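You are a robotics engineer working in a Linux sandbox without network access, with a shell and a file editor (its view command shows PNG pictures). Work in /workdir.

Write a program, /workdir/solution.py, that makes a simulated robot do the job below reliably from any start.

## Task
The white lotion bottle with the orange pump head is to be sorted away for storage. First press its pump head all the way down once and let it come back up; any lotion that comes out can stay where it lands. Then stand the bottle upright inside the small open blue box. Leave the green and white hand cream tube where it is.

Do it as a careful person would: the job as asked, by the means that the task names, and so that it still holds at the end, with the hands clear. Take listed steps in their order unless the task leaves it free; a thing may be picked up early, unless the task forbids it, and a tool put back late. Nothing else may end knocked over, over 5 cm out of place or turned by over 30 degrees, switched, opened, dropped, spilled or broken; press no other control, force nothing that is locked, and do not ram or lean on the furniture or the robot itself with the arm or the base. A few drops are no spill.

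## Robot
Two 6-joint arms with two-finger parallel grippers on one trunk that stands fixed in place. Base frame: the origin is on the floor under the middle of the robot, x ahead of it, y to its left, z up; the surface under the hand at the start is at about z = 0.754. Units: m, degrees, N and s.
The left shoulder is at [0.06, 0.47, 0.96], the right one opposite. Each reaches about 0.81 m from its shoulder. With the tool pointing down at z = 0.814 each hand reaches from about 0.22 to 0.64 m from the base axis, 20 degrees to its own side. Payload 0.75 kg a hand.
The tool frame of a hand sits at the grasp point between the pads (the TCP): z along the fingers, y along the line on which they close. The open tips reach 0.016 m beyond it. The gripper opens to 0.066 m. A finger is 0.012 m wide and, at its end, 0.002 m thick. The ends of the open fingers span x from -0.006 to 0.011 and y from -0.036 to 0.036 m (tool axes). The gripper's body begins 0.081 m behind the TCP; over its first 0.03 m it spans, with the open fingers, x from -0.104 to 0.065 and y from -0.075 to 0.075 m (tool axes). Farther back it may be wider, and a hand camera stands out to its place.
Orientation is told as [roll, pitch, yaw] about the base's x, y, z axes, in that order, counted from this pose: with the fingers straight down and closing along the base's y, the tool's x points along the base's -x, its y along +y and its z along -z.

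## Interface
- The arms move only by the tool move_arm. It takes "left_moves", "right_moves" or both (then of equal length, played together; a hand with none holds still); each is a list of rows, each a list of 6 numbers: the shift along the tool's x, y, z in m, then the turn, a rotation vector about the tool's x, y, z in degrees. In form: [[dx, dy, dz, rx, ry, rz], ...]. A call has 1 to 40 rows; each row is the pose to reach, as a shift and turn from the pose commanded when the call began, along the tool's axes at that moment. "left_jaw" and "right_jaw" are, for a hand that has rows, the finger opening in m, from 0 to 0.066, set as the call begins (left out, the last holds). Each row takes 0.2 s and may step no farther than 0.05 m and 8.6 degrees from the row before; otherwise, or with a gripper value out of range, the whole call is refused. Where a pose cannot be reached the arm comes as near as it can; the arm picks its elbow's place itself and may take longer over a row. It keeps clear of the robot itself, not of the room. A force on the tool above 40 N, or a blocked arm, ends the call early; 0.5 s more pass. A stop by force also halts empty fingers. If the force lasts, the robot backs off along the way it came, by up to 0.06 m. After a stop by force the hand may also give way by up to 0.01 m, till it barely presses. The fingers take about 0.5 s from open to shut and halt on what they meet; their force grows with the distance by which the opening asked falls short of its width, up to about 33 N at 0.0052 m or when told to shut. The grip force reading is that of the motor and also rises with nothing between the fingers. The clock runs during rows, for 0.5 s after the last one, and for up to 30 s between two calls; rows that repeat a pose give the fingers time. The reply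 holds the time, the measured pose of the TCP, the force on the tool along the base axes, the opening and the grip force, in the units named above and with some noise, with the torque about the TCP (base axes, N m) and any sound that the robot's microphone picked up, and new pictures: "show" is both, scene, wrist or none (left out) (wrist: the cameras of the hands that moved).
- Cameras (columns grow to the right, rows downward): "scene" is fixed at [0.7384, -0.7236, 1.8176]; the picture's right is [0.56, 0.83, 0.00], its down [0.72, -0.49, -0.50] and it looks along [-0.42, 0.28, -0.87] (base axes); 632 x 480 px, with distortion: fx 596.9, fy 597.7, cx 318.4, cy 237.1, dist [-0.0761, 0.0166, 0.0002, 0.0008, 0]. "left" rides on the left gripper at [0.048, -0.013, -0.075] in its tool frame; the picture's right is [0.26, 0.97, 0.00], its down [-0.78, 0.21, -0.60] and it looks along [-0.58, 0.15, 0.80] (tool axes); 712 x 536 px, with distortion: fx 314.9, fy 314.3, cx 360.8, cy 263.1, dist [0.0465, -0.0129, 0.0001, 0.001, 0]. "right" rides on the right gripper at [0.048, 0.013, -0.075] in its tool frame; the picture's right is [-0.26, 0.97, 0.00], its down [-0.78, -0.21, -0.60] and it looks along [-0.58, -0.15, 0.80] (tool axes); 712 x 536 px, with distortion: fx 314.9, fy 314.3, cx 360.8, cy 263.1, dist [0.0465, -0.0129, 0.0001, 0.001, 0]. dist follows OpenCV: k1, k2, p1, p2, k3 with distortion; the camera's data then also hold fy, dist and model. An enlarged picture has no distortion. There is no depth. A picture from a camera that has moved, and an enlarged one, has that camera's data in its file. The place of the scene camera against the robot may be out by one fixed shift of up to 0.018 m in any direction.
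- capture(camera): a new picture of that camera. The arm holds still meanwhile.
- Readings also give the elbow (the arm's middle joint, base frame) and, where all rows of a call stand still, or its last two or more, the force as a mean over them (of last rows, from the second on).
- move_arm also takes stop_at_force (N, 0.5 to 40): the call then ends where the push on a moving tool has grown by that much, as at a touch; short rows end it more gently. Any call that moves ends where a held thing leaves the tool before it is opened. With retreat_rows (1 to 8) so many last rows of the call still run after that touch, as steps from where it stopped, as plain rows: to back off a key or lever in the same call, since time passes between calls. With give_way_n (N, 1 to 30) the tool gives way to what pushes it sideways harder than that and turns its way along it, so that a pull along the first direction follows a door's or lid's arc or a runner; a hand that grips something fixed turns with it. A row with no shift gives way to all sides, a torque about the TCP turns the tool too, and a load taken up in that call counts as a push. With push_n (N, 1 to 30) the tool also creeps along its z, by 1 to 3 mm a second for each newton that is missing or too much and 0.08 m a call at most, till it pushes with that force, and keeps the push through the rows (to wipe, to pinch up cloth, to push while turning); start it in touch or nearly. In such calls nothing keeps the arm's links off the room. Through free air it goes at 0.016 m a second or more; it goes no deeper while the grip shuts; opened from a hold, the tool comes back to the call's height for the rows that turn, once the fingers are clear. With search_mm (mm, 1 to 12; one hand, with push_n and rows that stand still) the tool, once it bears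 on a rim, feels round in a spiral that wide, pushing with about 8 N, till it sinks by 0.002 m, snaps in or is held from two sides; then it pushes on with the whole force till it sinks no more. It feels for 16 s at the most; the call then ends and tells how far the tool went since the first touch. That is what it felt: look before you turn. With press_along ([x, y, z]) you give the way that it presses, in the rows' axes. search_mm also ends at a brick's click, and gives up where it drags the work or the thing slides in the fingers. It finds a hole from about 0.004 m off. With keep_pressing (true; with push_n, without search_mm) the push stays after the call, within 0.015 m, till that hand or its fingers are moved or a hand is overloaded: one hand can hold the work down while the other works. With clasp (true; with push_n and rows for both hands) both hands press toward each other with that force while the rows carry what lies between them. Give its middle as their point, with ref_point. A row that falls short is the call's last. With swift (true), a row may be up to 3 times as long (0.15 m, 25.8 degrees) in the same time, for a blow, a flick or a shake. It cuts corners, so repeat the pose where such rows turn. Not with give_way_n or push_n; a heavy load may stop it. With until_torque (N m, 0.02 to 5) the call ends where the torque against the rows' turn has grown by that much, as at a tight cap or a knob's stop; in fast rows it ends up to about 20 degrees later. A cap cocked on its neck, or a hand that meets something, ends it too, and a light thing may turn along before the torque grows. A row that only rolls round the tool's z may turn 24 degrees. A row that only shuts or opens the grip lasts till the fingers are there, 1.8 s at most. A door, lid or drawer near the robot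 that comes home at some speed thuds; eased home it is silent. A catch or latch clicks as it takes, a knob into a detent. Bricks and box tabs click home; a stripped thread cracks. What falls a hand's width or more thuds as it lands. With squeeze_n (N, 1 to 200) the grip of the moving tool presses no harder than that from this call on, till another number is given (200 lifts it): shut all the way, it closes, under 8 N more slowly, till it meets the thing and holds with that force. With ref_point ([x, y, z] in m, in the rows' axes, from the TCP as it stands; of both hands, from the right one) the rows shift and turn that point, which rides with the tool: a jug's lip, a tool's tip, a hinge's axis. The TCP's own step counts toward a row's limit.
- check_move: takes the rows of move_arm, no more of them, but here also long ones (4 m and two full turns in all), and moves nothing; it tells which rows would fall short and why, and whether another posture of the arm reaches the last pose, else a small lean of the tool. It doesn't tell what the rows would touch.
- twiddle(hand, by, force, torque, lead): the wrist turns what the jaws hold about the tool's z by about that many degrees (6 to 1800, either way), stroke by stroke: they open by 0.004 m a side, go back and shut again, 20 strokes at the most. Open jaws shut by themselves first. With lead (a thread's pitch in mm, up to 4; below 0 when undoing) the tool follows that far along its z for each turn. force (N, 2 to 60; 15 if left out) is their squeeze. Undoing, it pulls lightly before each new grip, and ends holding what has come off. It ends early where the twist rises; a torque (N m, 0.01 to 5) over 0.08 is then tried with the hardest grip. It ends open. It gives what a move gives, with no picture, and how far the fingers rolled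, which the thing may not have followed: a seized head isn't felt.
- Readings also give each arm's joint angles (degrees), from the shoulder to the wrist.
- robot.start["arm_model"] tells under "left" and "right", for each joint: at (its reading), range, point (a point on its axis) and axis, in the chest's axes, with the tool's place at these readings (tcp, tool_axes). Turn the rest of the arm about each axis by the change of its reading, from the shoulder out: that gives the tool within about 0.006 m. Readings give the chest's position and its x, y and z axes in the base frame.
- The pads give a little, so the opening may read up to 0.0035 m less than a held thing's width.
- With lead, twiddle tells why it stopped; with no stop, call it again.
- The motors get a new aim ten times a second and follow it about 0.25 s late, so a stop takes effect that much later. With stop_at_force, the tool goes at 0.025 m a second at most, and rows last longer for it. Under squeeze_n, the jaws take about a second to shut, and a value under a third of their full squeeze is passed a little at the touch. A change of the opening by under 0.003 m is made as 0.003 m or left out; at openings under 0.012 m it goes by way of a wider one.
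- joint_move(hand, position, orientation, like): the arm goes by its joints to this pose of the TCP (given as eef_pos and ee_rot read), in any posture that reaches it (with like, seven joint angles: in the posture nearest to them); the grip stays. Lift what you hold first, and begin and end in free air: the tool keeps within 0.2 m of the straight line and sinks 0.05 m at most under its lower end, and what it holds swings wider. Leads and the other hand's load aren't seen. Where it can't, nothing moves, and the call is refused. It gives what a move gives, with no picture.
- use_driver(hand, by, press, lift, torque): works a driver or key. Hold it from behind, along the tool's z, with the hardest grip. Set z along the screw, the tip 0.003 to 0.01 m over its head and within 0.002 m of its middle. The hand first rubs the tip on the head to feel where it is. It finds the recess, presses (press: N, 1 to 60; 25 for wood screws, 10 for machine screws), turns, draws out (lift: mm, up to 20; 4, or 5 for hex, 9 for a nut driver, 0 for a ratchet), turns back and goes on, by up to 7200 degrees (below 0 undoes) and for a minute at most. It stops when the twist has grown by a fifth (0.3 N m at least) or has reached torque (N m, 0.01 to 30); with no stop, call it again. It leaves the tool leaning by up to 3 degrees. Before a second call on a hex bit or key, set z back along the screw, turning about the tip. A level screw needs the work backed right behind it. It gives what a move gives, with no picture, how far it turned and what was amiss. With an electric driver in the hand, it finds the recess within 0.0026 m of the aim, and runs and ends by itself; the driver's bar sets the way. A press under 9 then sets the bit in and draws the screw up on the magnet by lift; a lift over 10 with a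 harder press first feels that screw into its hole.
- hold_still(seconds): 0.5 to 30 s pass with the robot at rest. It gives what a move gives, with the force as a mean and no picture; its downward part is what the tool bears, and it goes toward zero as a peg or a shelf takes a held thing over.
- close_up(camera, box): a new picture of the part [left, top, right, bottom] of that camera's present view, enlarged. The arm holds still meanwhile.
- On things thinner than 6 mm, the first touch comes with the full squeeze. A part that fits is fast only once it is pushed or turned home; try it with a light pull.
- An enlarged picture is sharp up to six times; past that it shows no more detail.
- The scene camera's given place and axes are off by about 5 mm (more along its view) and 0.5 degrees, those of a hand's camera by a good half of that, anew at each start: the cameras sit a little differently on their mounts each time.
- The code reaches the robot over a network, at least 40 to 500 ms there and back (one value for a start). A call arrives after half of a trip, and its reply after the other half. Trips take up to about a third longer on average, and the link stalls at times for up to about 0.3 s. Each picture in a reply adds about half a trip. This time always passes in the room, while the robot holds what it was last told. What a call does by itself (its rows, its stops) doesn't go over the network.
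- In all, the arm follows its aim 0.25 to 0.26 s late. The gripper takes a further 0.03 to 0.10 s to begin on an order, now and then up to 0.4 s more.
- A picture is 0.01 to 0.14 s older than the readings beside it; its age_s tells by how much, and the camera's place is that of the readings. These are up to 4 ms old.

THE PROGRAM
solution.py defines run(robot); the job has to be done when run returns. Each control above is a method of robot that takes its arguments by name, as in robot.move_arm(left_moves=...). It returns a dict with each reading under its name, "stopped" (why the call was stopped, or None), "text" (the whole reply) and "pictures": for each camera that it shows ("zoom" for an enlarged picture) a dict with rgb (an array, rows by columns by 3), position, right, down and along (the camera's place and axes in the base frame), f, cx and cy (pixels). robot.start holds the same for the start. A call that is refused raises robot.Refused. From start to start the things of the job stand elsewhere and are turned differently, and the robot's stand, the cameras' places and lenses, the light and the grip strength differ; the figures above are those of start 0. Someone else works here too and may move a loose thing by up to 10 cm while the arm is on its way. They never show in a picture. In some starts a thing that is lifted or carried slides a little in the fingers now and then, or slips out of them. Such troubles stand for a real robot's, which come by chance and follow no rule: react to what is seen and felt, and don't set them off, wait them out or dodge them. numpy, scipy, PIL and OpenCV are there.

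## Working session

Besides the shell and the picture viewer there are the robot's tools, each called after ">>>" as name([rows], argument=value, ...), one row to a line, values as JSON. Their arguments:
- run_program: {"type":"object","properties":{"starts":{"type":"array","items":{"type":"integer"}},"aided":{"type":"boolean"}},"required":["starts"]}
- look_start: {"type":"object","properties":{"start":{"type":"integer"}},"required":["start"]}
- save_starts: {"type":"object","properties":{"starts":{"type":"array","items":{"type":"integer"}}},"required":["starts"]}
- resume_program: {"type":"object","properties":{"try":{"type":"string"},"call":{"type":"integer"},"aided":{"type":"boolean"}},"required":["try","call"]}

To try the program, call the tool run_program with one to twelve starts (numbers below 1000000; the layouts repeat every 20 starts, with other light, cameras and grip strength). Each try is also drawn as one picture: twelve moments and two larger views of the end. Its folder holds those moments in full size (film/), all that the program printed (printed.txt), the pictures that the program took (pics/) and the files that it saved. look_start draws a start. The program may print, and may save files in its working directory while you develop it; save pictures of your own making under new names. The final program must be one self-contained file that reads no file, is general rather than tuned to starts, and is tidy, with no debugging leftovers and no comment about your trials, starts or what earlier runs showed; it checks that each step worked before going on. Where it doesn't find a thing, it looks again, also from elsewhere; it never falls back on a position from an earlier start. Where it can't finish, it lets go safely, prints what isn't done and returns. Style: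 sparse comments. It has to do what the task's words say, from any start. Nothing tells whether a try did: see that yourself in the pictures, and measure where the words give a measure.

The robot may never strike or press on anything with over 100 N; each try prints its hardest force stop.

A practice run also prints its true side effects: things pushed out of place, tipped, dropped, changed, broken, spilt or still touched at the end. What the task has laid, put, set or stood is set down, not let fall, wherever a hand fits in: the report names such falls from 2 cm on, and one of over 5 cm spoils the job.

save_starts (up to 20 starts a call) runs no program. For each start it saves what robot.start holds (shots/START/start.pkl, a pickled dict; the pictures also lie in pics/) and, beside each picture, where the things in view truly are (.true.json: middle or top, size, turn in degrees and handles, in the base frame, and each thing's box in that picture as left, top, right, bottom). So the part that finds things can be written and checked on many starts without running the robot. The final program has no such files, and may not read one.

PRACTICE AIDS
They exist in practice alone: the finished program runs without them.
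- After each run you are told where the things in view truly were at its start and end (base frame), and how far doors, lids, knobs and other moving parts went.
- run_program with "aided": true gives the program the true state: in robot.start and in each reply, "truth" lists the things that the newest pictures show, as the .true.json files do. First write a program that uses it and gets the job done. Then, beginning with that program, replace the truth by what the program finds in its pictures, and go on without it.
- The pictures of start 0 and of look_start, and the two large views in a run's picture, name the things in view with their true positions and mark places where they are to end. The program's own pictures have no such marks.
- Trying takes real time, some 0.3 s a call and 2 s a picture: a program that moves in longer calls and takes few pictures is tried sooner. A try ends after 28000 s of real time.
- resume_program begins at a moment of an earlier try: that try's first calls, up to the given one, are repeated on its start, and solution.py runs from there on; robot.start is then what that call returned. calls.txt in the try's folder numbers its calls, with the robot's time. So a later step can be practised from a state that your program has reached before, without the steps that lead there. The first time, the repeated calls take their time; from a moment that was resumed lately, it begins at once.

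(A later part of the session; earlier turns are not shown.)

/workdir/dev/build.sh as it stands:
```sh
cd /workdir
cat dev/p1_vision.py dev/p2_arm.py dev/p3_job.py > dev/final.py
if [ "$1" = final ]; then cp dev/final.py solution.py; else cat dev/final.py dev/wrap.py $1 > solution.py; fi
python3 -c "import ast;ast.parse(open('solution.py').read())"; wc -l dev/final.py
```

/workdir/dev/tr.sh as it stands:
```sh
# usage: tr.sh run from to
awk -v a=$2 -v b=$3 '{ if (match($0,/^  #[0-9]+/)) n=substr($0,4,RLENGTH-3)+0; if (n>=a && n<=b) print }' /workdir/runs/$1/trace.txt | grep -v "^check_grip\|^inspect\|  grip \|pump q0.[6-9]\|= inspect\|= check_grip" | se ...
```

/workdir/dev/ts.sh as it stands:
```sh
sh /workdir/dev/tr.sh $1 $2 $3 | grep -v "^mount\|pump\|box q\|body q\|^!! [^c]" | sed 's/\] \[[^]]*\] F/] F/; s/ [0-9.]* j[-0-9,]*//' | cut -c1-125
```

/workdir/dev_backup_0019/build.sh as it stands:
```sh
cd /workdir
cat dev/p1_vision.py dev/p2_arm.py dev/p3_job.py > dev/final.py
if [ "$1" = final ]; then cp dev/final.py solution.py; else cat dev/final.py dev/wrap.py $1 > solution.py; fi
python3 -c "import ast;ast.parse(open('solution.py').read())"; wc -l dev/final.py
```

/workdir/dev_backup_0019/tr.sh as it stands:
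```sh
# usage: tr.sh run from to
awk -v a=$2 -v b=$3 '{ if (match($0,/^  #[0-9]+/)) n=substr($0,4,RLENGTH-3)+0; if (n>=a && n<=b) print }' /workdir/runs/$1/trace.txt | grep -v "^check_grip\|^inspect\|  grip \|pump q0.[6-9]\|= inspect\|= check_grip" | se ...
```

>>> resume_program(try="053_start47707", call=170, aided=true)

```text
start 47707: the program ran to its end; ended at 230 s after 14 calls; force stops 0; side effects: none; picture: runs/068_start47707/film.png
truly, at the start (base frame, m): body lotion pump bottle pump middle [0.432, 0.136, 0.955], slid to -0.0 (shut 0.0, open 0.013); body lotion pump bottle middle [0.432, 0.146, 0.845], turned 90.0 degrees; card box top [0.63, -0.065, 0.761], turned -162.0 degrees; hand cream tube middle [0.412, 0.291, 0.827], turned -44.0 degrees
truly, at the end (base frame, m): body lotion pump bottle pump middle [0.488, 0.031, 0.955], slid to -0.0 (shut 0.0, open 0.013); body lotion pump bottle middle [0.489, 0.041, 0.845], turned 85.0 degrees; card box top [0.63, -0.065, 0.761], turned -162.0 degrees; gift box middle [0.63, -0.065, 0.783], turned -162.0 degrees; hand cream tube middle [0.412, 0.291, 0.827], turned -44.0 degrees; binder clip middle [0.853, -0.01, 1.155], turned 36.0 degrees; binder clip jaw middle [0.858, -0.016, 1.163], turned to -0.0 degrees (shut 0.0, open 40.0)
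truly, parts that move: body lotion pump bottle pump slides from 0 (shut) to 13 (open) mm: -0 at the start, -0 to -0 on the way, -0 at the end; binder clip jaw turns from 0 (shut) to 40 (open) degrees: -0 at the start, -0 to -0 on the way, -0 at the end
maxF 21 cpu 1 peels 0 presses 0 presslean 0.0 lean 0.0 later sunk 0.0 rim None final [-141.   106.    -4.3]
```

>>> resume_program(try="058_start47707", call=224, aided=true)

```text
start 47707: the program ran to its end; ended at 309 s after 19 calls; force stops 0; side effects: none; picture: runs/069_start47707/film.png
truly, at the start (base frame, m): body lotion pump bottle pump middle [0.432, 0.136, 0.955], slid to -0.0 (shut 0.0, open 0.013); body lotion pump bottle middle [0.432, 0.146, 0.845], turned 90.0 degrees; card box top [0.63, -0.065, 0.761], turned -162.0 degrees; hand cream tube middle [0.412, 0.291, 0.827], turned -44.0 degrees
truly, at the end (base frame, m): body lotion pump bottle pump middle [0.523, -0.039, 0.955], slid to -0.0 (shut 0.0, open 0.013); body lotion pump bottle middle [0.518, -0.031, 0.845], turned 126.0 degrees; card box top [0.631, -0.065, 0.761], turned -163.0 degrees; gift box middle [0.631, -0.065, 0.783], turned -163.0 degrees; hand cream tube middle [0.412, 0.291, 0.827], turned -44.0 degrees
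truly, parts that move: body lotion pump bottle pump slides from 0 (shut) to 13 (open) mm: -0 at the start, -0 to -0 on the way, -0 at the end; binder clip jaw turns from 0 (shut) to 40 (open) degrees: -0 at the start, -0 to -0 on the way, -0 at the end
maxF 18 cpu 3 peels 0 presses 0 presslean 15.2 lean 15.2 later sunk 0.0 rim None final [-113.    34.    -4.3]
```

>>> resume_program(try="045_start19616", call=83, aided=true)

```text
start 19616: the program ran to its end; ended at 156 s after 31 calls; force stops 0; side effects: none; picture: runs/070_start19616/film.png
truly, at the start (base frame, m): body lotion pump bottle pump middle [0.466, -0.014, 0.946], slid to -0.0 (shut 0.0, open 0.013); body lotion pump bottle middle [0.475, -0.013, 0.836], turned 10.0 degrees; card box top [0.621, -0.194, 0.751], turned 102.0 degrees; hand cream tube middle [0.314, 0.111, 0.817], turned -45.0 degrees
truly, at the end (base frame, m): body lotion pump bottle pump middle [0.432, -0.013, 0.946], slid to -0.0 (shut 0.0, open 0.013); body lotion pump bottle middle [0.442, -0.012, 0.836], turned 8.0 degrees; card box top [0.621, -0.194, 0.751], turned 102.0 degrees; hand cream tube middle [0.314, 0.111, 0.817], turned -45.0 degrees; gift box middle [0.621, -0.194, 0.773], turned 102.0 degrees
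truly, parts that move: body lotion pump bottle pump slides from 0 (shut) to 13 (open) mm: -0 at the start, -0 to 0.2 on the way, -0 at the end; binder clip jaw turns from 0 (shut) to 40 (open) degrees: -0 at the start, -0 to -0 on the way, -0 at the end
maxF 25 cpu 3 peels 1 presses 0 presslean 10.8 lean 10.8 later sunk 0.0 rim None final [-179.   182.    -3.8]
```

```bash
cd /workdir && sh dev/ts.sh 069_start47707 1 16 | sed 's/ fb \[[^]]*\]//'
```

```text
 #5 287.6 r 4 [504.1 4.9 972.9] F [ 7.2 11.7 -6.3] w 0.0661 | [519.7 -8.3 940.1] lean 15.2
 #7 290.4 r 3 [503.7 5.2 972.7] F [ 5.7 9. -4.4] w 0.0661 | [518.9 -1.3 941.2] lean 4.7
 #8 291.9 r 3 [504.1 5.2 973.6] F [ 2.7 4.8 -0.5] w 0.0661 | [519.5 0.7 942.2] lean 4.8
 #9 293.4 r 3 [504.4 4.2 970.4] F [0. 1.5 0.9] w 0.0661 | [519.6 -0.2 939.2] lean 5.1
 #10 294.9 r 3 [503.8 4.7 960.9] F [-1.3 -2.1 0.3] w 0.0661 | [519.5 0.6 929.2] lean 4.8
 #11 296.6 r 4 [507.9 -5.9 951.5] F [ 7.7 15.1 -2.6] w 0.0661 | [524.3 -18.6 923.2] lean 4.9
back_off 
 #13 299.8 r 5 [488.4 -15. 955.2] F [11.2 13.4 -6. ] w 0.0661 | [518. -31. 921.7] lean 0.0
 #14 301.2 r 2 [486.6 -15.1 958.6] F [ 9.4 11.9 -5.6] w 0.0661 | [518. -31. 921.7] lean 0.0
 #16 304.3 r 6 [462.9 -22.8 975.1] F [ 7.9 14. -4.6] w 0.0661 | [518. -31. 921.7] lean 0.0
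```

>>> resume_program(try="066_start242", call=83, aided=true)

```text
start 242: the program ran to its end; ended at 93 s after 14 calls; force stops 0; side effects: body lotion pump bottle was let fall 3 cm into its place; picture: runs/071_start242/film.png
truly, at the start (base frame, m): body lotion pump bottle pump middle [0.456, 0.13, 0.943], slid to -0.0 (shut 0.0, open 0.013); body lotion pump bottle middle [0.449, 0.137, 0.834], turned 134.0 degrees; card box top [0.548, -0.131, 0.749], turned -77.0 degrees; hand cream tube middle [0.311, 0.255, 0.815], turned -51.0 degrees; gift box middle [0.548, -0.131, 0.771], turned -77.0 degrees
truly, at the end (base frame, m): body lotion pump bottle pump middle [0.466, 0.115, 0.943], slid to -0.0 (shut 0.0, open 0.013); body lotion pump bottle middle [0.459, 0.122, 0.834], turned 134.0 degrees; card box top [0.548, -0.131, 0.749], turned -77.0 degrees; hand cream tube middle [0.311, 0.255, 0.815], turned -51.0 degrees; gift box middle [0.548, -0.131, 0.771], turned -77.0 degrees
truly, parts that move: body lotion pump bottle pump slides from 0 (shut) to 13 (open) mm: -0 at the start, -0 to 13 on the way, -0 at the end
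maxF 18 cpu 1 peels 0 presses 0 presslean 1.5 lean 1.5 later sunk 0.0 rim None final [-89.  253.   -3.8]
```

>>> resume_program(try="066_start42202", call=118, aided=true)

```text
start 42202: the program ran to its end; ended at 138 s after 12 calls; force stops 0; side effects: none; picture: runs/072_start42202/film.png
truly, at the start (base frame, m): body lotion pump bottle pump middle [0.414, -0.23, 0.952], slid to -0.0 (shut 0.0, open 0.013); body lotion pump bottle middle [0.415, -0.221, 0.842], turned 89.0 degrees; card box top [0.295, -0.48, 0.758], turned -122.0 degrees; gift box middle [0.295, -0.48, 0.78], turned -122.0 degrees
truly, at the end (base frame, m): body lotion pump bottle pump middle [0.44, -0.333, 0.952], slid to -0.0 (shut 0.0, open 0.013); body lotion pump bottle middle [0.443, -0.323, 0.842], turned 76.0 degrees; card box top [0.295, -0.48, 0.758], turned -122.0 degrees; gift box middle [0.295, -0.48, 0.78], turned -122.0 degrees; hand cream tube middle [0.4, -0.039, 0.824], turned -96.0 degrees; binder clip middle [0.487, -0.682, 1.152], turned -16.0 degrees; bandage roll middle [0.617, -0.695, 1.167]
truly, parts that move: body lotion pump bottle pump slides from 0 (shut) to 13 (open) mm: -0 at the start, -0 to -0 on the way, -0 at the end
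maxF 10 cpu 1 peels 0 presses 0 presslean 0.6 lean 0.6 later sunk 0.0 rim None final [148.  157.1  -4.2]
```

>>> resume_program(try="046_start389", call=75, aided=true)

```text
start 389: the program ran to its end; ended at 77 s after 15 calls; force stops 0; side effects: body lotion pump bottle was let fall 3 cm into its place; picture: runs/073_start389/film.png
truly, at the start (base frame, m): body lotion pump bottle pump middle [0.446, 0.204, 0.941], slid to -0.0 (shut 0.0, open 0.013); body lotion pump bottle middle [0.456, 0.204, 0.831], turned 5.0 degrees; card box top [0.463, -0.057, 0.747], turned 87.0 degrees; hand cream tube middle [0.311, 0.217, 0.813], turned -46.0 degrees; gift box middle [0.463, -0.057, 0.769], turned 87.0 degrees
truly, at the end (base frame, m): body lotion pump bottle pump middle [0.46, 0.162, 0.941], slid to -0.0 (shut 0.0, open 0.013); body lotion pump bottle middle [0.47, 0.161, 0.831], turned -3.0 degrees; card box top [0.463, -0.057, 0.747], turned 87.0 degrees; hand cream tube middle [0.311, 0.217, 0.813], turned -46.0 degrees; gift box middle [0.463, -0.057, 0.769], turned 87.0 degrees
truly, parts that move: body lotion pump bottle pump slides from 0 (shut) to 13 (open) mm: -0 at the start, -0 to 13 on the way, -0 at the end
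maxF 16 cpu 2 peels 0 presses 0 presslean 0.0 lean 0.0 later sunk 0.0 rim None final [  7.  218.   -4.3]
```

>>> resume_program(try="046_start434", call=85, aided=true)

```text
start 434: the program ran to its end; ended at 117 s after 15 calls; force stops 0; side effects: none; picture: runs/074_start434/film.png
truly, at the start (base frame, m): body lotion pump bottle pump middle [0.569, -0.694, 0.957], slid to -0.0 (shut 0.0, open 0.013); body lotion pump bottle middle [0.567, -0.704, 0.847], turned -101.0 degrees; card box top [0.355, -0.95, 0.763], turned 56.0 degrees
truly, at the end (base frame, m): body lotion pump bottle pump middle [0.565, -0.684, 0.957], slid to -0.0 (shut 0.0, open 0.013); body lotion pump bottle middle [0.561, -0.693, 0.847], turned -114.0 degrees; card box top [0.355, -0.95, 0.763], turned 56.0 degrees; hand cream tube middle [0.509, -0.603, 0.829], turned -94.0 degrees; gift box middle [0.355, -0.95, 0.785], turned 56.0 degrees
truly, parts that move: body lotion pump bottle pump slides from 0 (shut) to 13 (open) mm: -0 at the start, -0 to 13 on the way, -0 at the end; binder clip jaw turns from 0 (shut) to 40 (open) degrees: -0 at the start, -0 to -0 on the way, -0 at the end
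maxF 19 cpu 2 peels 0 presses 0 presslean 1.2 lean 1.2 later sunk 0.0 rim None final [206.  257.   -4.3]
```

>>> resume_program(try="046_start46", call=82, aided=true)

```text
start 46: the program ran to its end; ended at 120 s after 15 calls; force stops 0; side effects: none; picture: runs/075_start46/film.png
truly, at the start (base frame, m): body lotion pump bottle pump middle [0.387, 0.109, 0.952], slid to -0.0 (shut 0.0, open 0.013); body lotion pump bottle middle [0.395, 0.115, 0.842], turned 40.0 degrees; card box top [0.495, -0.061, 0.758], turned -11.0 degrees; hand cream tube middle [0.27, 0.118, 0.824], turned -45.0 degrees; gift box middle [0.495, -0.061, 0.78], turned -11.0 degrees
truly, at the end (base frame, m): body lotion pump bottle pump middle [0.403, 0.061, 0.952], slid to -0.0 (shut 0.0, open 0.013); body lotion pump bottle middle [0.411, 0.068, 0.842], turned 40.0 degrees; card box top [0.495, -0.061, 0.758], turned -11.0 degrees; hand cream tube middle [0.27, 0.118, 0.824], turned -45.0 degrees; gift box middle [0.495, -0.061, 0.78], turned -11.0 degrees
truly, parts that move: body lotion pump bottle pump slides from 0 (shut) to 13 (open) mm: -0 at the start, -0 to 13 on the way, -0 at the end
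maxF 17 cpu 2 peels 0 presses 0 presslean 0.0 lean 0.0 later sunk 0.0 rim None final [-84.  129.   -4.3]
```

```bash
cd /workdir && sh dev/build.sh final && cp solution.py dev/good_v5.py && cat > dev/tidy.sh <<'XEOF'
cd /workdir; awk 'length>120{print "long line " FNR}' solution.py; grep -n "truth\|open(\|pickle\|imwrite\|np.save" solution.py
python3 - <<'EOF'
import ast,re
s=open('/workdir/solution.py').read(); t=ast.parse(s)
names=[n.name for n in ast.walk(t) if isinstance(n,(ast.FunctionDef,ast.ClassDef))]+[x.id for n in t.body if isinstance(n,ast.Assign) for tg in n.targets for x in ast.walk(tg) if isinstance(x,ast.Name)]
print('unused:',[n for n in names if len(re.findall(r'\b'+n+r'\b',s))<2])
EOF
XEOF
sh dev/tidy.sh
```

```text
1314 dev/final.py
unused: ['run']
```

>>> run_program(starts=[50010,51111,52212,53313,54414,55515,56616,57717,58818,59919])

```text
start 50010: the program ran to its end; ended at 120 s after 126 calls; force stops 0; side effects: none; picture: runs/076_start50010/film.png
truly, at the start (base frame, m): body lotion pump bottle pump middle [0.446, -0.014, 0.95], slid to -0.0 (shut 0.0, open 0.013); body lotion pump bottle middle [0.441, -0.005, 0.84], turned 122.0 degrees; card box top [0.566, -0.087, 0.756], turned -49.0 degrees; hand cream tube middle [0.275, 0.088, 0.822], turned -51.0 degrees; gift box middle [0.566, -0.087, 0.778], turned -49.0 degrees
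truly, at the end (base frame, m): body lotion pump bottle pump middle [0.572, -0.09, 0.954], slid to -0.0 (shut 0.0, open 0.013); body lotion pump bottle middle [0.567, -0.082, 0.844], turned 118.0 degrees; card box top [0.566, -0.087, 0.756], turned -49.0 degrees; hand cream tube middle [0.275, 0.088, 0.822], turned -51.0 degrees
truly, parts that move: body lotion pump bottle pump slides from 0 (shut) to 13 (open) mm: -0 at the start, -0 to 13 on the way, -0 at the end; binder clip jaw turns from 0 (shut) to 40 (open) degrees: -0 at the start, -0 to -0 on the way, -0 at the end

start 51111: the program ran to its end; ended at 188 s after 194 calls; force stops 0; side effects: none; picture: runs/076_start51111/film.png
truly, at the start (base frame, m): body lotion pump bottle pump middle [0.535, 0.089, 0.949], slid to -0.0 (shut 0.0, open 0.013); body lotion pump bottle middle [0.534, 0.079, 0.839], turned -93.0 degrees; card box top [0.587, -0.143, 0.755], turned 22.0 degrees; white plastic pouch middle [0.241, 0.6, 0.757]; clear tape middle [0.285, 0.55, 0.76]; hand cream tube middle [0.402, 0.128, 0.821], turned -48.0 degrees
truly, at the end (base frame, m): body lotion pump bottle pump middle [0.589, -0.135, 0.953], slid to -0.0 (shut 0.0, open 0.013); body lotion pump bottle middle [0.589, -0.145, 0.843], turned -94.0 degrees; card box top [0.587, -0.143, 0.755], turned 22.0 degrees; hand cream tube middle [0.402, 0.128, 0.821], turned -48.0 degrees
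truly, parts that move: body lotion pump bottle pump slides from 0 (shut) to 13 (open) mm: -0 at the start, -0 to 13 on the way, -0 at the end; binder clip jaw turns from 0 (shut) to 40 (open) degrees: -0 at the start, -0 to -0 on the way, -0 at the end

start 52212: the program ran to its end; ended at 206 s after 198 calls; force stops 0; side effects: none; picture: runs/076_start52212/film.png
truly, at the start (base frame, m): body lotion pump bottle pump middle [0.436, 0.23, 0.947], slid to -0.0 (shut 0.0, open 0.013); body lotion pump bottle middle [0.426, 0.232, 0.837], turned 169.0 degrees; card box top [0.468, -0.115, 0.753], turned -44.0 degrees; hand cream tube middle [0.283, 0.289, 0.819], turned -50.0 degrees; gift box middle [0.468, -0.115, 0.775], turned -44.0 degrees
truly, at the end (base frame, m): body lotion pump bottle pump middle [0.479, -0.111, 0.951], slid to -0.0 (shut 0.0, open 0.013); body lotion pump bottle middle [0.469, -0.111, 0.841], turned -179.0 degrees; card box top [0.468, -0.115, 0.753], turned -44.0 degrees; hand cream tube middle [0.283, 0.289, 0.819], turned -50.0 degrees; gift box middle [0.468, -0.115, 0.775], turned -44.0 degrees
truly, parts that move: body lotion pump bottle pump slides from 0 (shut) to 13 (open) mm: -0 at the start, -0 to 13 on the way, -0 at the end; binder clip jaw turns from 0 (shut) to 40 (open) degrees: -0 at the start, -0 to -0 on the way, -0 at the end
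Trying again: the bottle has slid in the fingers

start 53313: the program ran to its end; ended at 179 s after 136 calls; force stops 0; side effects: none; picture: runs/076_start53313/film.png
truly, at the start (base frame, m): body lotion pump bottle pump middle [0.491, 0.103, 0.951], slid to -0.0 (shut 0.0, open 0.013); body lotion pump bottle middle [0.501, 0.101, 0.842], turned -12.0 degrees; card box top [0.483, -0.072, 0.757], turned -64.0 degrees; hand cream tube middle [0.296, 0.156, 0.823], turned -45.0 degrees; gift box middle [0.483, -0.072, 0.779], turned -64.0 degrees
truly, at the end (base frame, m): body lotion pump bottle pump middle [0.473, -0.065, 0.955], slid to -0.0 (shut 0.0, open 0.013); body lotion pump bottle middle [0.481, -0.071, 0.846], turned -35.0 degrees; hand cream tube middle [0.296, 0.156, 0.823], turned -45.0 degrees
truly, parts that move: body lotion pump bottle pump slides from 0 (shut) to 13 (open) mm: -0 at the start, -0 to 13 on the way, -0 at the end; binder clip jaw turns from 0 (shut) to 40 (open) degrees: -0 at the start, -0 to -0 on the way, -0 at the end

start 54414: the program ran to its end; ended at 204 s after 193 calls; force stops 0; side effects: none; picture: runs/076_start54414/film.png
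truly, at the start (base frame, m): body lotion pump bottle pump middle [0.561, 0.22, 0.94], slid to -0.0 (shut 0.0, open 0.013); body lotion pump bottle middle [0.566, 0.211, 0.83], turned -56.0 degrees; card box top [0.591, -0.112, 0.746], turned 101.0 degrees; white plastic pouch middle [0.256, 0.602, 0.748]; clear tape middle [0.299, 0.551, 0.751]
truly, at the end (base frame, m): body lotion pump bottle pump middle [0.581, -0.099, 0.944], slid to -0.0 (shut 0.0, open 0.013); body lotion pump bottle middle [0.587, -0.107, 0.834], turned -53.0 degrees; card box top [0.591, -0.112, 0.746], turned 101.0 degrees; hand cream tube middle [0.455, 0.242, 0.812], turned -49.0 degrees
truly, parts that move: body lotion pump bottle pump slides from 0 (shut) to 13 (open) mm: -0 at the start, -0 to 13 on the way, -0 at the end; binder clip jaw turns from 0 (shut) to 40 (open) degrees: -0 at the start, -0 to -0 on the way, -0 at the end

start 55515: the program ran to its end; ended at 178 s after 166 calls; force stops 0; side effects: none; picture: runs/076_start55515/film.png
truly, at the start (base frame, m): body lotion pump bottle pump middle [0.41, 0.101, 0.954], slid to -0.0 (shut 0.0, open 0.013); body lotion pump bottle middle [0.412, 0.111, 0.844], turned 80.0 degrees; card box top [0.549, -0.147, 0.76], turned 70.0 degrees; hand cream tube middle [0.274, 0.081, 0.826], turned -44.0 degrees; gift box middle [0.549, -0.147, 0.782], turned 70.0 degrees
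truly, at the end (base frame, m): body lotion pump bottle pump middle [0.544, -0.154, 0.958], slid to -0.0 (shut 0.0, open 0.013); body lotion pump bottle middle [0.547, -0.144, 0.848], turned 69.0 degrees; card box top [0.549, -0.147, 0.76], turned 70.0 degrees; hand cream tube middle [0.274, 0.081, 0.826], turned -44.0 degrees
truly, parts that move: body lotion pump bottle pump slides from 0 (shut) to 13 (open) mm: -0 at the start, -0 to 13 on the way, -0 at the end; binder clip jaw turns from 0 (shut) to 40 (open) degrees: -0 at the start, -0 to -0 on the way, -0 at the end
Trying again: the bottle slipped out of the fingers

start 56616: the program ran to its end; ended at 196 s after 172 calls; force stops 0; side effects: none; picture: runs/076_start56616/film.png
truly, at the start (base frame, m): body lotion pump bottle pump middle [0.466, -0.014, 0.952], slid to -0.0 (shut 0.0, open 0.013); body lotion pump bottle middle [0.475, -0.013, 0.842], turned 10.0 degrees; card box top [0.621, -0.194, 0.758], turned 102.0 degrees; hand cream tube middle [0.314, 0.111, 0.824], turned -45.0 degrees
truly, at the end (base frame, m): body lotion pump bottle pump middle [0.595, -0.215, 0.956], slid to -0.0 (shut 0.0, open 0.013); body lotion pump bottle middle [0.605, -0.216, 0.846], turned -1.0 degrees; card box top [0.617, -0.196, 0.758], turned 102.0 degrees; hand cream tube middle [0.314, 0.111, 0.824], turned -45.0 degrees
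truly, parts that move: body lotion pump bottle pump slides from 0 (shut) to 13 (open) mm: -0 at the start, -0 to 13 on the way, -0 at the end; binder clip jaw turns from 0 (shut) to 40 (open) degrees: -0 at the start, -0 to -0 on the way, -0 at the end
Trying again: the bottle slipped out of the fingers
Trying again: the bottle slipped out of the fingers

start 57717: the program ran to its end; ended at 121 s after 114 calls; force stops 0; side effects: none; picture: runs/076_start57717/film.png
truly, at the start (base frame, m): body lotion pump bottle pump middle [0.426, 0.274, 0.955], slid to -0.0 (shut 0.0, open 0.013); body lotion pump bottle middle [0.416, 0.272, 0.845], turned -170.0 degrees; card box top [0.399, 0.102, 0.76], turned -118.0 degrees; hand cream tube middle [0.232, 0.336, 0.826], turned -44.0 degrees; clear tape middle [0.253, 0.586, 0.765]; gift box middle [0.399, 0.102, 0.782], turned -118.0 degrees
truly, at the end (base frame, m): body lotion pump bottle pump middle [0.409, 0.1, 0.959], slid to -0.0 (shut 0.0, open 0.013); body lotion pump bottle middle [0.399, 0.101, 0.849], turned 174.0 degrees; card box top [0.399, 0.102, 0.76], turned -118.0 degrees; hand cream tube middle [0.232, 0.336, 0.826], turned -44.0 degrees; gift box middle [0.399, 0.102, 0.782], turned -118.0 degrees
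truly, parts that move: body lotion pump bottle pump slides from 0 (shut) to 13 (open) mm: -0 at the start, -0 to 13 on the way, -0 at the end

start 58818: the program ran to its end; ended at 194 s after 191 calls; force stops 0; side effects: none; picture: runs/076_start58818/film.png
truly, at the start (base frame, m): body lotion pump bottle pump middle [0.424, 0.174, 0.941], slid to -0.0 (shut 0.0, open 0.013); body lotion pump bottle middle [0.43, 0.181, 0.831], turned 50.0 degrees; card box top [0.609, -0.038, 0.747], turned 139.0 degrees; hand cream tube middle [0.428, 0.312, 0.813], turned -46.0 degrees
truly, at the end (base frame, m): body lotion pump bottle pump middle [0.601, -0.044, 0.945], slid to -0.0 (shut 0.0, open 0.013); body lotion pump bottle middle [0.609, -0.038, 0.835], turned 35.0 degrees; card box top [0.609, -0.038, 0.747], turned 139.0 degrees; hand cream tube middle [0.428, 0.312, 0.813], turned -46.0 degrees
truly, parts that move: body lotion pump bottle pump slides from 0 (shut) to 13 (open) mm: -0 at the start, -0 to 13 on the way, -0 at the end; binder clip jaw turns from 0 (shut) to 40 (open) degrees: -0 at the start, -0 to -0 on the way, -0 at the end

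start 59919: the program ran to its end; ended at 148 s after 123 calls; force stops 0; side effects: none; picture: runs/076_start59919/film.png
truly, at the start (base frame, m): body lotion pump bottle pump middle [0.325, 0.266, 0.953], slid to -0.0 (shut 0.0, open 0.013); body lotion pump bottle middle [0.329, 0.275, 0.844], turned 64.0 degrees; card box top [0.603, 0.391, 0.759], turned -169.0 degrees; binder clip middle [0.564, 0.58, 1.153], turned 86.0 degrees; hand cream tube middle [0.115, 0.373, 0.829], turned 7.0 degrees; glue stick middle [0.648, 0.57, 1.194], turned -84.0 degrees
truly, at the end (base frame, m): body lotion pump bottle pump middle [0.607, 0.38, 0.957], slid to -0.0 (shut 0.0, open 0.013); body lotion pump bottle middle [0.604, 0.389, 0.848], turned 104.0 degrees; card box top [0.603, 0.39, 0.759], turned -169.0 degrees; binder clip middle [0.564, 0.58, 1.153], turned 86.0 degrees; binder clip jaw middle [0.571, 0.58, 1.161], turned to -0.0 degrees (shut 0.0, open 40.0); bandage roll middle [0.55, 0.71, 1.168]; hand cream tube middle [0.115, 0.368, 0.832], turned 10.0 degrees; glue stick middle [0.648, 0.57, 1.194], turned -84.0 degrees; muscle gel tube middle [0.639, 0.649, 1.201], turned -84.0 degrees; oil dropper bottle middle [0.631, 0.719, 1.185], turned -76.0 degrees; lid middle [0.631, 0.719, 1.22], turned -76.0 degrees
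truly, parts that move: body lotion pump bottle pump slides from 0 (shut) to 13 (open) mm: -0 at the start, -0 to 13 on the way, -0 at the end; binder clip jaw turns from 0 (shut) to 40 (open) degrees: -0 at the start, -0 to -0 on the way, -0 at the end
```

View /workdir/runs/076_start56616/film.png

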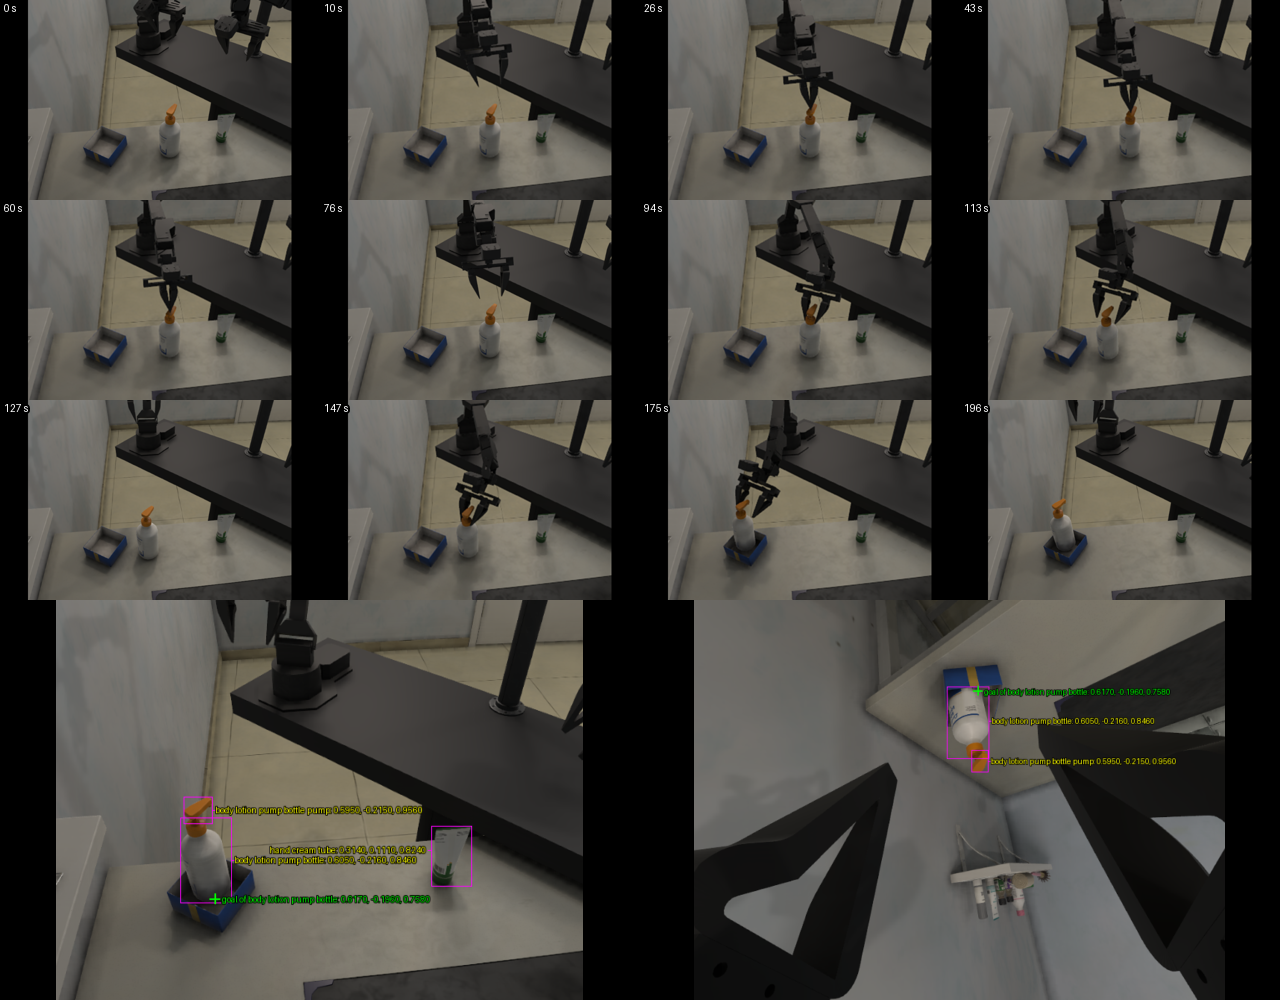

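View /workdir/runs/076_start59919/film.png

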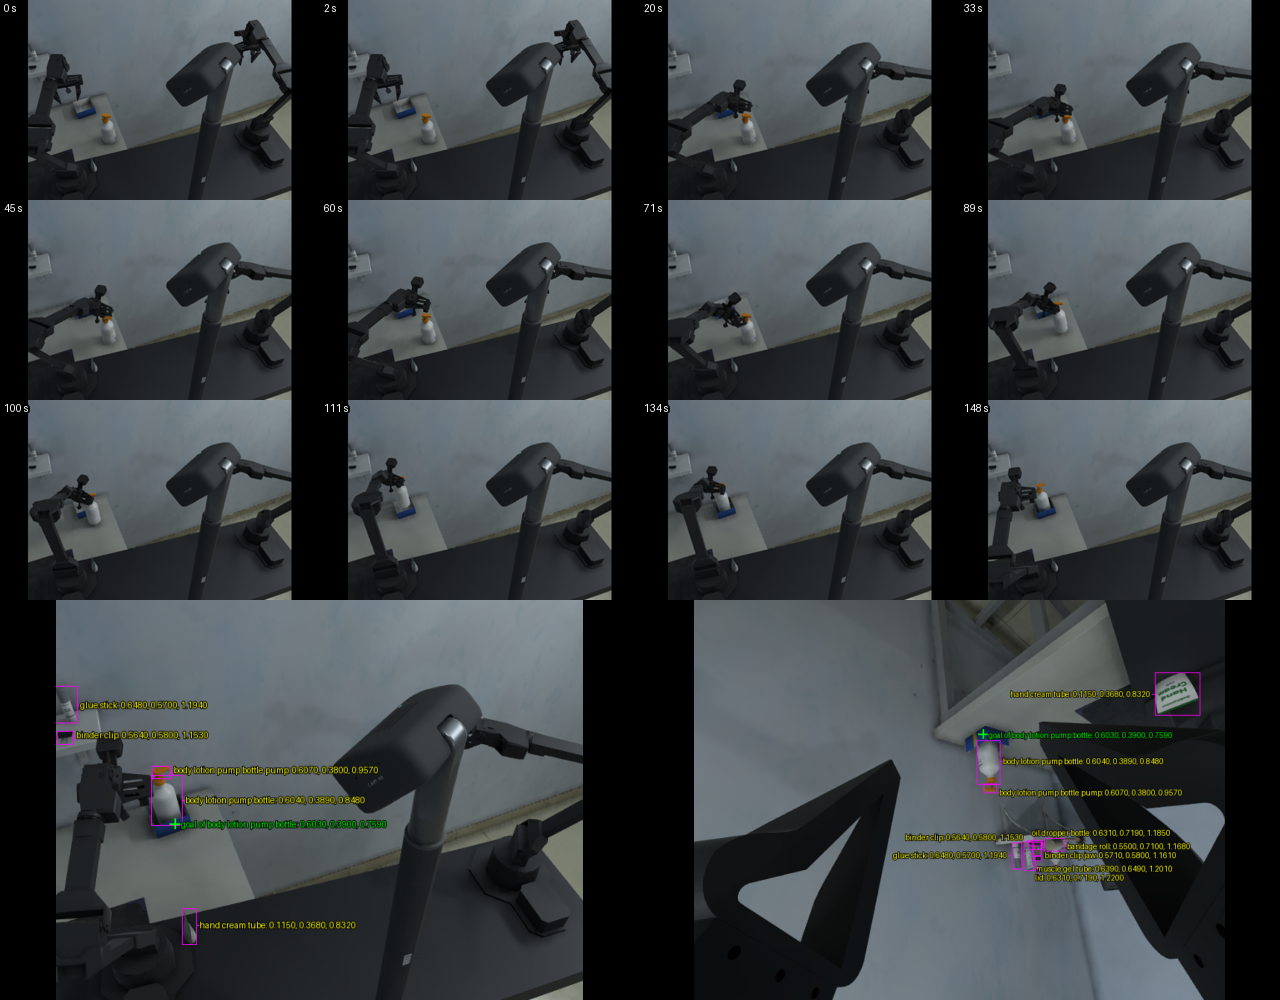

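```bash
cd /workdir && cmp solution.py dev/good_v5.py && wc -l solution.py && sh dev/tidy.sh
```

```text
1314 solution.py
unused: ['run']
```

>>> run_program(starts=[60000,61101,62202,63303,64404,65505,66606,67707,68808,69909])

```text
start 60000: the program ran to its end; ended at 192 s after 142 calls; force stops 0; side effects: none; picture: runs/077_start60000/film.png
truly, at the start (base frame, m): body lotion pump bottle pump middle [0.515, 0.062, 0.946], slid to -0.0 (shut 0.0, open 0.013); body lotion pump bottle middle [0.51, 0.054, 0.836], turned -124.0 degrees; card box top [0.567, -0.213, 0.751], turned -141.0 degrees; white plastic pouch middle [0.223, 0.644, 0.754]; upper organiser drawer middle [0.66, 0.708, 0.815], slid to 0.0 (shut 0.0, open 0.13); hand cream tube middle [0.32, 0.185, 0.817], turned -47.0 degrees
truly, at the end (base frame, m): body lotion pump bottle pump middle [0.581, -0.219, 0.95], slid to -0.0 (shut 0.0, open 0.013); body lotion pump bottle middle [0.572, -0.22, 0.84], turned -176.0 degrees; card box top [0.567, -0.213, 0.751], turned -141.0 degrees; hand cream tube middle [0.32, 0.185, 0.817], turned -47.0 degrees
truly, parts that move: body lotion pump bottle pump slides from 0 (shut) to 13 (open) mm: -0 at the start, -0 to 13 on the way, -0 at the end; upper organiser drawer slides from 0 (shut) to 130 (open) mm: 0 at the start, 0 to 0 on the way, 0 at the end; binder clip jaw turns from 0 (shut) to 40 (open) degrees: -0 at the start, -0 to -0 on the way, -0 at the end

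start 61101: the program ran to its end; ended at 120 s after 122 calls; force stops 0; side effects: none; picture: runs/077_start61101/film.png
truly, at the start (base frame, m): body lotion pump bottle pump middle [0.365, 0.04, 0.944], slid to -0.0 (shut 0.0, open 0.013); body lotion pump bottle middle [0.359, 0.048, 0.834], turned 128.0 degrees; card box top [0.549, 0.0, 0.749], turned -25.0 degrees; hand cream tube middle [0.305, 0.154, 0.815], turned -51.0 degrees; gift box middle [0.549, 0.0, 0.771], turned -25.0 degrees
truly, at the end (base frame, m): body lotion pump bottle pump middle [0.557, -0.006, 0.948], slid to -0.0 (shut 0.0, open 0.013); body lotion pump bottle middle [0.548, -0.002, 0.838], turned 158.0 degrees; card box top [0.549, 0.0, 0.75], turned -25.0 degrees; hand cream tube middle [0.305, 0.154, 0.815], turned -51.0 degrees
truly, parts that move: body lotion pump bottle pump slides from 0 (shut) to 13 (open) mm: -0 at the start, -0 to 13 on the way, -0 at the end; binder clip jaw turns from 0 (shut) to 40 (open) degrees: -0 at the start, -0 to -0 on the way, -0 at the end

start 62202: the program ran to its end; ended at 141 s after 166 calls; force stops 0; side effects: none; picture: runs/077_start62202/film.png
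truly, at the start (base frame, m): body lotion pump bottle pump middle [0.456, 0.13, 0.948], slid to -0.0 (shut 0.0, open 0.013); body lotion pump bottle middle [0.449, 0.137, 0.838], turned 134.0 degrees; card box top [0.548, -0.131, 0.753], turned -77.0 degrees; hand cream tube middle [0.311, 0.255, 0.819], turned -51.0 degrees; gift box middle [0.548, -0.131, 0.775], turned -77.0 degrees
truly, at the end (base frame, m): body lotion pump bottle pump middle [0.554, -0.137, 0.952], slid to -0.0 (shut 0.0, open 0.013); body lotion pump bottle middle [0.548, -0.13, 0.842], turned 133.0 degrees; card box top [0.548, -0.131, 0.753], turned -77.0 degrees; hand cream tube middle [0.311, 0.255, 0.819], turned -51.0 degrees
truly, parts that move: body lotion pump bottle pump slides from 0 (shut) to 13 (open) mm: -0 at the start, -0 to 13 on the way, -0 at the end; binder clip jaw turns from 0 (shut) to 40 (open) degrees: -0 at the start, -0 to -0 on the way, -0 at the end

start 63303: the program ran to its end; ended at 176 s after 127 calls; force stops 0; side effects: none; picture: runs/077_start63303/film.png
truly, at the start (base frame, m): body lotion pump bottle pump middle [0.411, 0.098, 0.945], slid to -0.0 (shut 0.0, open 0.013); body lotion pump bottle middle [0.415, 0.089, 0.835], turned -65.0 degrees; card box top [0.577, 0.01, 0.75], turned -128.0 degrees; clear tape middle [0.268, 0.721, 0.755]; white plastic pouch middle [0.221, 0.768, 0.752]
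truly, at the end (base frame, m): body lotion pump bottle pump middle [0.57, 0.014, 0.949], slid to -0.0 (shut 0.0, open 0.013); body lotion pump bottle middle [0.577, 0.008, 0.839], turned -43.0 degrees; card box top [0.577, 0.01, 0.75], turned -128.0 degrees; hand cream tube middle [0.279, 0.253, 0.816], turned -44.0 degrees
truly, parts that move: body lotion pump bottle pump slides from 0 (shut) to 13 (open) mm: -0 at the start, -0 to 13 on the way, -0 at the end; binder clip jaw turns from 0 (shut) to 40 (open) degrees: -0 at the start, -0 to -0 on the way, -0 at the end

start 64404: the program ran to its end; ended at 130 s after 137 calls; force stops 0; side effects: none; picture: runs/077_start64404/film.png
truly, at the start (base frame, m): body lotion pump bottle pump middle [0.469, 0.179, 0.95], slid to -0.0 (shut 0.0, open 0.013); body lotion pump bottle middle [0.478, 0.183, 0.84], turned 24.0 degrees; card box top [0.486, -0.056, 0.755], turned -102.0 degrees; hand cream tube middle [0.321, 0.26, 0.821], turned -44.0 degrees; gift box middle [0.486, -0.056, 0.777], turned -102.0 degrees
truly, at the end (base frame, m): body lotion pump bottle pump middle [0.478, -0.064, 0.954], slid to -0.0 (shut 0.0, open 0.013); body lotion pump bottle middle [0.487, -0.06, 0.844], turned 25.0 degrees; card box top [0.486, -0.056, 0.755], turned -102.0 degrees; hand cream tube middle [0.321, 0.26, 0.821], turned -44.0 degrees
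truly, parts that move: body lotion pump bottle pump slides from 0 (shut) to 13 (open) mm: -0 at the start, -0 to 13 on the way, -0 at the end

start 65505: the program ran to its end; ended at 140 s after 142 calls; force stops 0; side effects: none; picture: runs/077_start65505/film.png
truly, at the start (base frame, m): body lotion pump bottle pump middle [0.435, 0.071, 0.94], slid to -0.0 (shut 0.0, open 0.013); body lotion pump bottle middle [0.434, 0.081, 0.83], turned 97.0 degrees; card box top [0.576, -0.207, 0.746], turned -141.0 degrees; hand cream tube middle [0.283, 0.06, 0.812], turned -47.0 degrees; white plastic pouch middle [0.269, 0.597, 0.748]; clear tape middle [0.314, 0.548, 0.751]
truly, at the end (base frame, m): body lotion pump bottle pump middle [0.576, -0.217, 0.944], slid to -0.0 (shut 0.0, open 0.013); body lotion pump bottle middle [0.578, -0.207, 0.834], turned 79.0 degrees; card box top [0.576, -0.207, 0.746], turned -141.0 degrees; hand cream tube middle [0.283, 0.06, 0.812], turned -47.0 degrees
truly, parts that move: body lotion pump bottle pump slides from 0 (shut) to 13 (open) mm: -0 at the start, -0 to 13 on the way, -0 at the end; binder clip jaw turns from 0 (shut) to 40 (open) degrees: -0 at the start, -0 to -0 on the way, -0 at the end

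start 66606: the program ran to its end; ended at 127 s after 117 calls; force stops 0; side effects: none; picture: runs/077_start66606/film.png
truly, at the start (base frame, m): body lotion pump bottle pump middle [0.351, -0.197, 0.955], slid to -0.0 (shut 0.0, open 0.013); body lotion pump bottle middle [0.36, -0.198, 0.845], turned -5.0 degrees; card box top [0.307, -0.393, 0.761], turned -56.0 degrees; binder clip middle [0.503, -0.634, 1.155], turned -10.0 degrees; gift box middle [0.307, -0.393, 0.783], turned -56.0 degrees; hand cream tube middle [0.274, -0.107, 0.827], turned -90.0 degrees; glue stick middle [0.483, -0.717, 1.195], turned -180.0 degrees
truly, at the end (base frame, m): body lotion pump bottle pump middle [0.298, -0.39, 0.959], slid to -0.0 (shut 0.0, open 0.013); body lotion pump bottle middle [0.308, -0.392, 0.849], turned -12.0 degrees; binder clip middle [0.503, -0.634, 1.155], turned -10.0 degrees; gift box middle [0.307, -0.393, 0.783], turned -56.0 degrees; glue stick middle [0.483, -0.717, 1.195], turned -180.0 degrees; hand cream tube middle [0.274, -0.107, 0.827], turned -90.0 degrees
truly, parts that move: body lotion pump bottle pump slides from 0 (shut) to 13 (open) mm: -0 at the start, -0 to 13 on the way, -0 at the end

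start 67707: the program ran to its end; ended at 150 s after 182 calls; force stops 0; side effects: none; picture: runs/077_start67707/film.png
truly, at the start (base frame, m): body lotion pump bottle pump middle [0.432, 0.136, 0.944], slid to -0.0 (shut 0.0, open 0.013); body lotion pump bottle middle [0.432, 0.146, 0.834], turned 90.0 degrees; card box top [0.63, -0.065, 0.749], turned -162.0 degrees; hand cream tube middle [0.412, 0.291, 0.815], turned -44.0 degrees
truly, at the end (base frame, m): body lotion pump bottle pump middle [0.626, -0.072, 0.948], slid to -0.0 (shut 0.0, open 0.013); body lotion pump bottle middle [0.63, -0.063, 0.838], turned 65.0 degrees; hand cream tube middle [0.412, 0.291, 0.815], turned -44.0 degrees
truly, parts that move: body lotion pump bottle pump slides from 0 (shut) to 13 (open) mm: -0 at the start, -0 to 13 on the way, -0 at the end; binder clip jaw turns from 0 (shut) to 40 (open) degrees: -0 at the start, -0 to -0 on the way, -0 at the end

start 68808: the program ran to its end; ended at 124 s after 130 calls; force stops 1, the hardest at 42 N; side effects: none; picture: runs/077_start68808/film.png
truly, at the start (base frame, m): body lotion pump bottle pump middle [0.228, 0.201, 0.951], slid to -0.0 (shut 0.0, open 0.013); body lotion pump bottle middle [0.23, 0.191, 0.841], turned -79.0 degrees; card box top [0.503, 0.041, 0.757], turned 173.0 degrees; hand cream tube middle [0.198, 0.325, 0.823], turned -43.0 degrees
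truly, at the end (base frame, m): body lotion pump bottle pump middle [0.498, 0.049, 0.955], slid to -0.0 (shut 0.0, open 0.013); body lotion pump bottle middle [0.505, 0.042, 0.845], turned -46.0 degrees; card box top [0.503, 0.041, 0.757], turned 173.0 degrees; hand cream tube middle [0.198, 0.325, 0.823], turned -43.0 degrees
truly, parts that move: body lotion pump bottle pump slides from 0 (shut) to 13 (open) mm: -0 at the start, -0 to 13 on the way, -0 at the end; binder clip jaw turns from 0 (shut) to 40 (open) degrees: -0 at the start, -0 to -0 on the way, -0 at the end

start 69909: the program ran to its end; ended at 121 s after 129 calls; force stops 0; side effects: none; picture: runs/077_start69909/film.png
truly, at the start (base frame, m): body lotion pump bottle pump middle [0.446, 0.204, 0.944], slid to -0.0 (shut 0.0, open 0.013); body lotion pump bottle middle [0.456, 0.204, 0.834], turned 5.0 degrees; card box top [0.463, -0.057, 0.749], turned 87.0 degrees; hand cream tube middle [0.311, 0.217, 0.815], turned -46.0 degrees
truly, at the end (base frame, m): body lotion pump bottle pump middle [0.459, -0.05, 0.948], slid to -0.0 (shut 0.0, open 0.013); body lotion pump bottle middle [0.467, -0.056, 0.838], turned -34.0 degrees; card box top [0.463, -0.057, 0.749], turned 87.0 degrees; hand cream tube middle [0.311, 0.217, 0.815], turned -46.0 degrees
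truly, parts that move: body lotion pump bottle pump slides from 0 (shut) to 13 (open) mm: -0 at the start, -0 to 13 on the way, -0 at the end; binder clip jaw turns from 0 (shut) to 40 (open) degrees: -0 at the start, -0 to -0 on the way, -0 at the end
```

```bash
cd /workdir && for d in runs/076_* runs/077_*; do echo "== $d: $(cat $d/printed.txt | tr '\n' '|')"; done; ls runs/077_start68808; grep -n -i -E "stop|force" runs/077_start68808/calls.txt | cut -c1-220 | head -20
```

```text
== runs/076_start50010: 
== runs/076_start51111: 
== runs/076_start52212: Trying again: the bottle has slid in the fingers|
== runs/076_start53313: 
== runs/076_start54414: 
== runs/076_start55515: Trying again: the bottle slipped out of the fingers|
== runs/076_start56616: Trying again: the bottle slipped out of the fingers|Trying again: the bottle slipped out of the fingers|
== runs/076_start57717: 
== runs/076_start58818: 
== runs/076_start59919: 
== runs/077_start60000: 
== runs/077_start61101: 
== runs/077_start62202: 
== runs/077_start63303: 
== runs/077_start64404: 
== runs/077_start65505: 
== runs/077_start66606: 
== runs/077_start67707: 
== runs/077_start68808: 
== runs/077_start69909: 
calls.txt
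film
film.png
pics
printed.txt
solution.py
```

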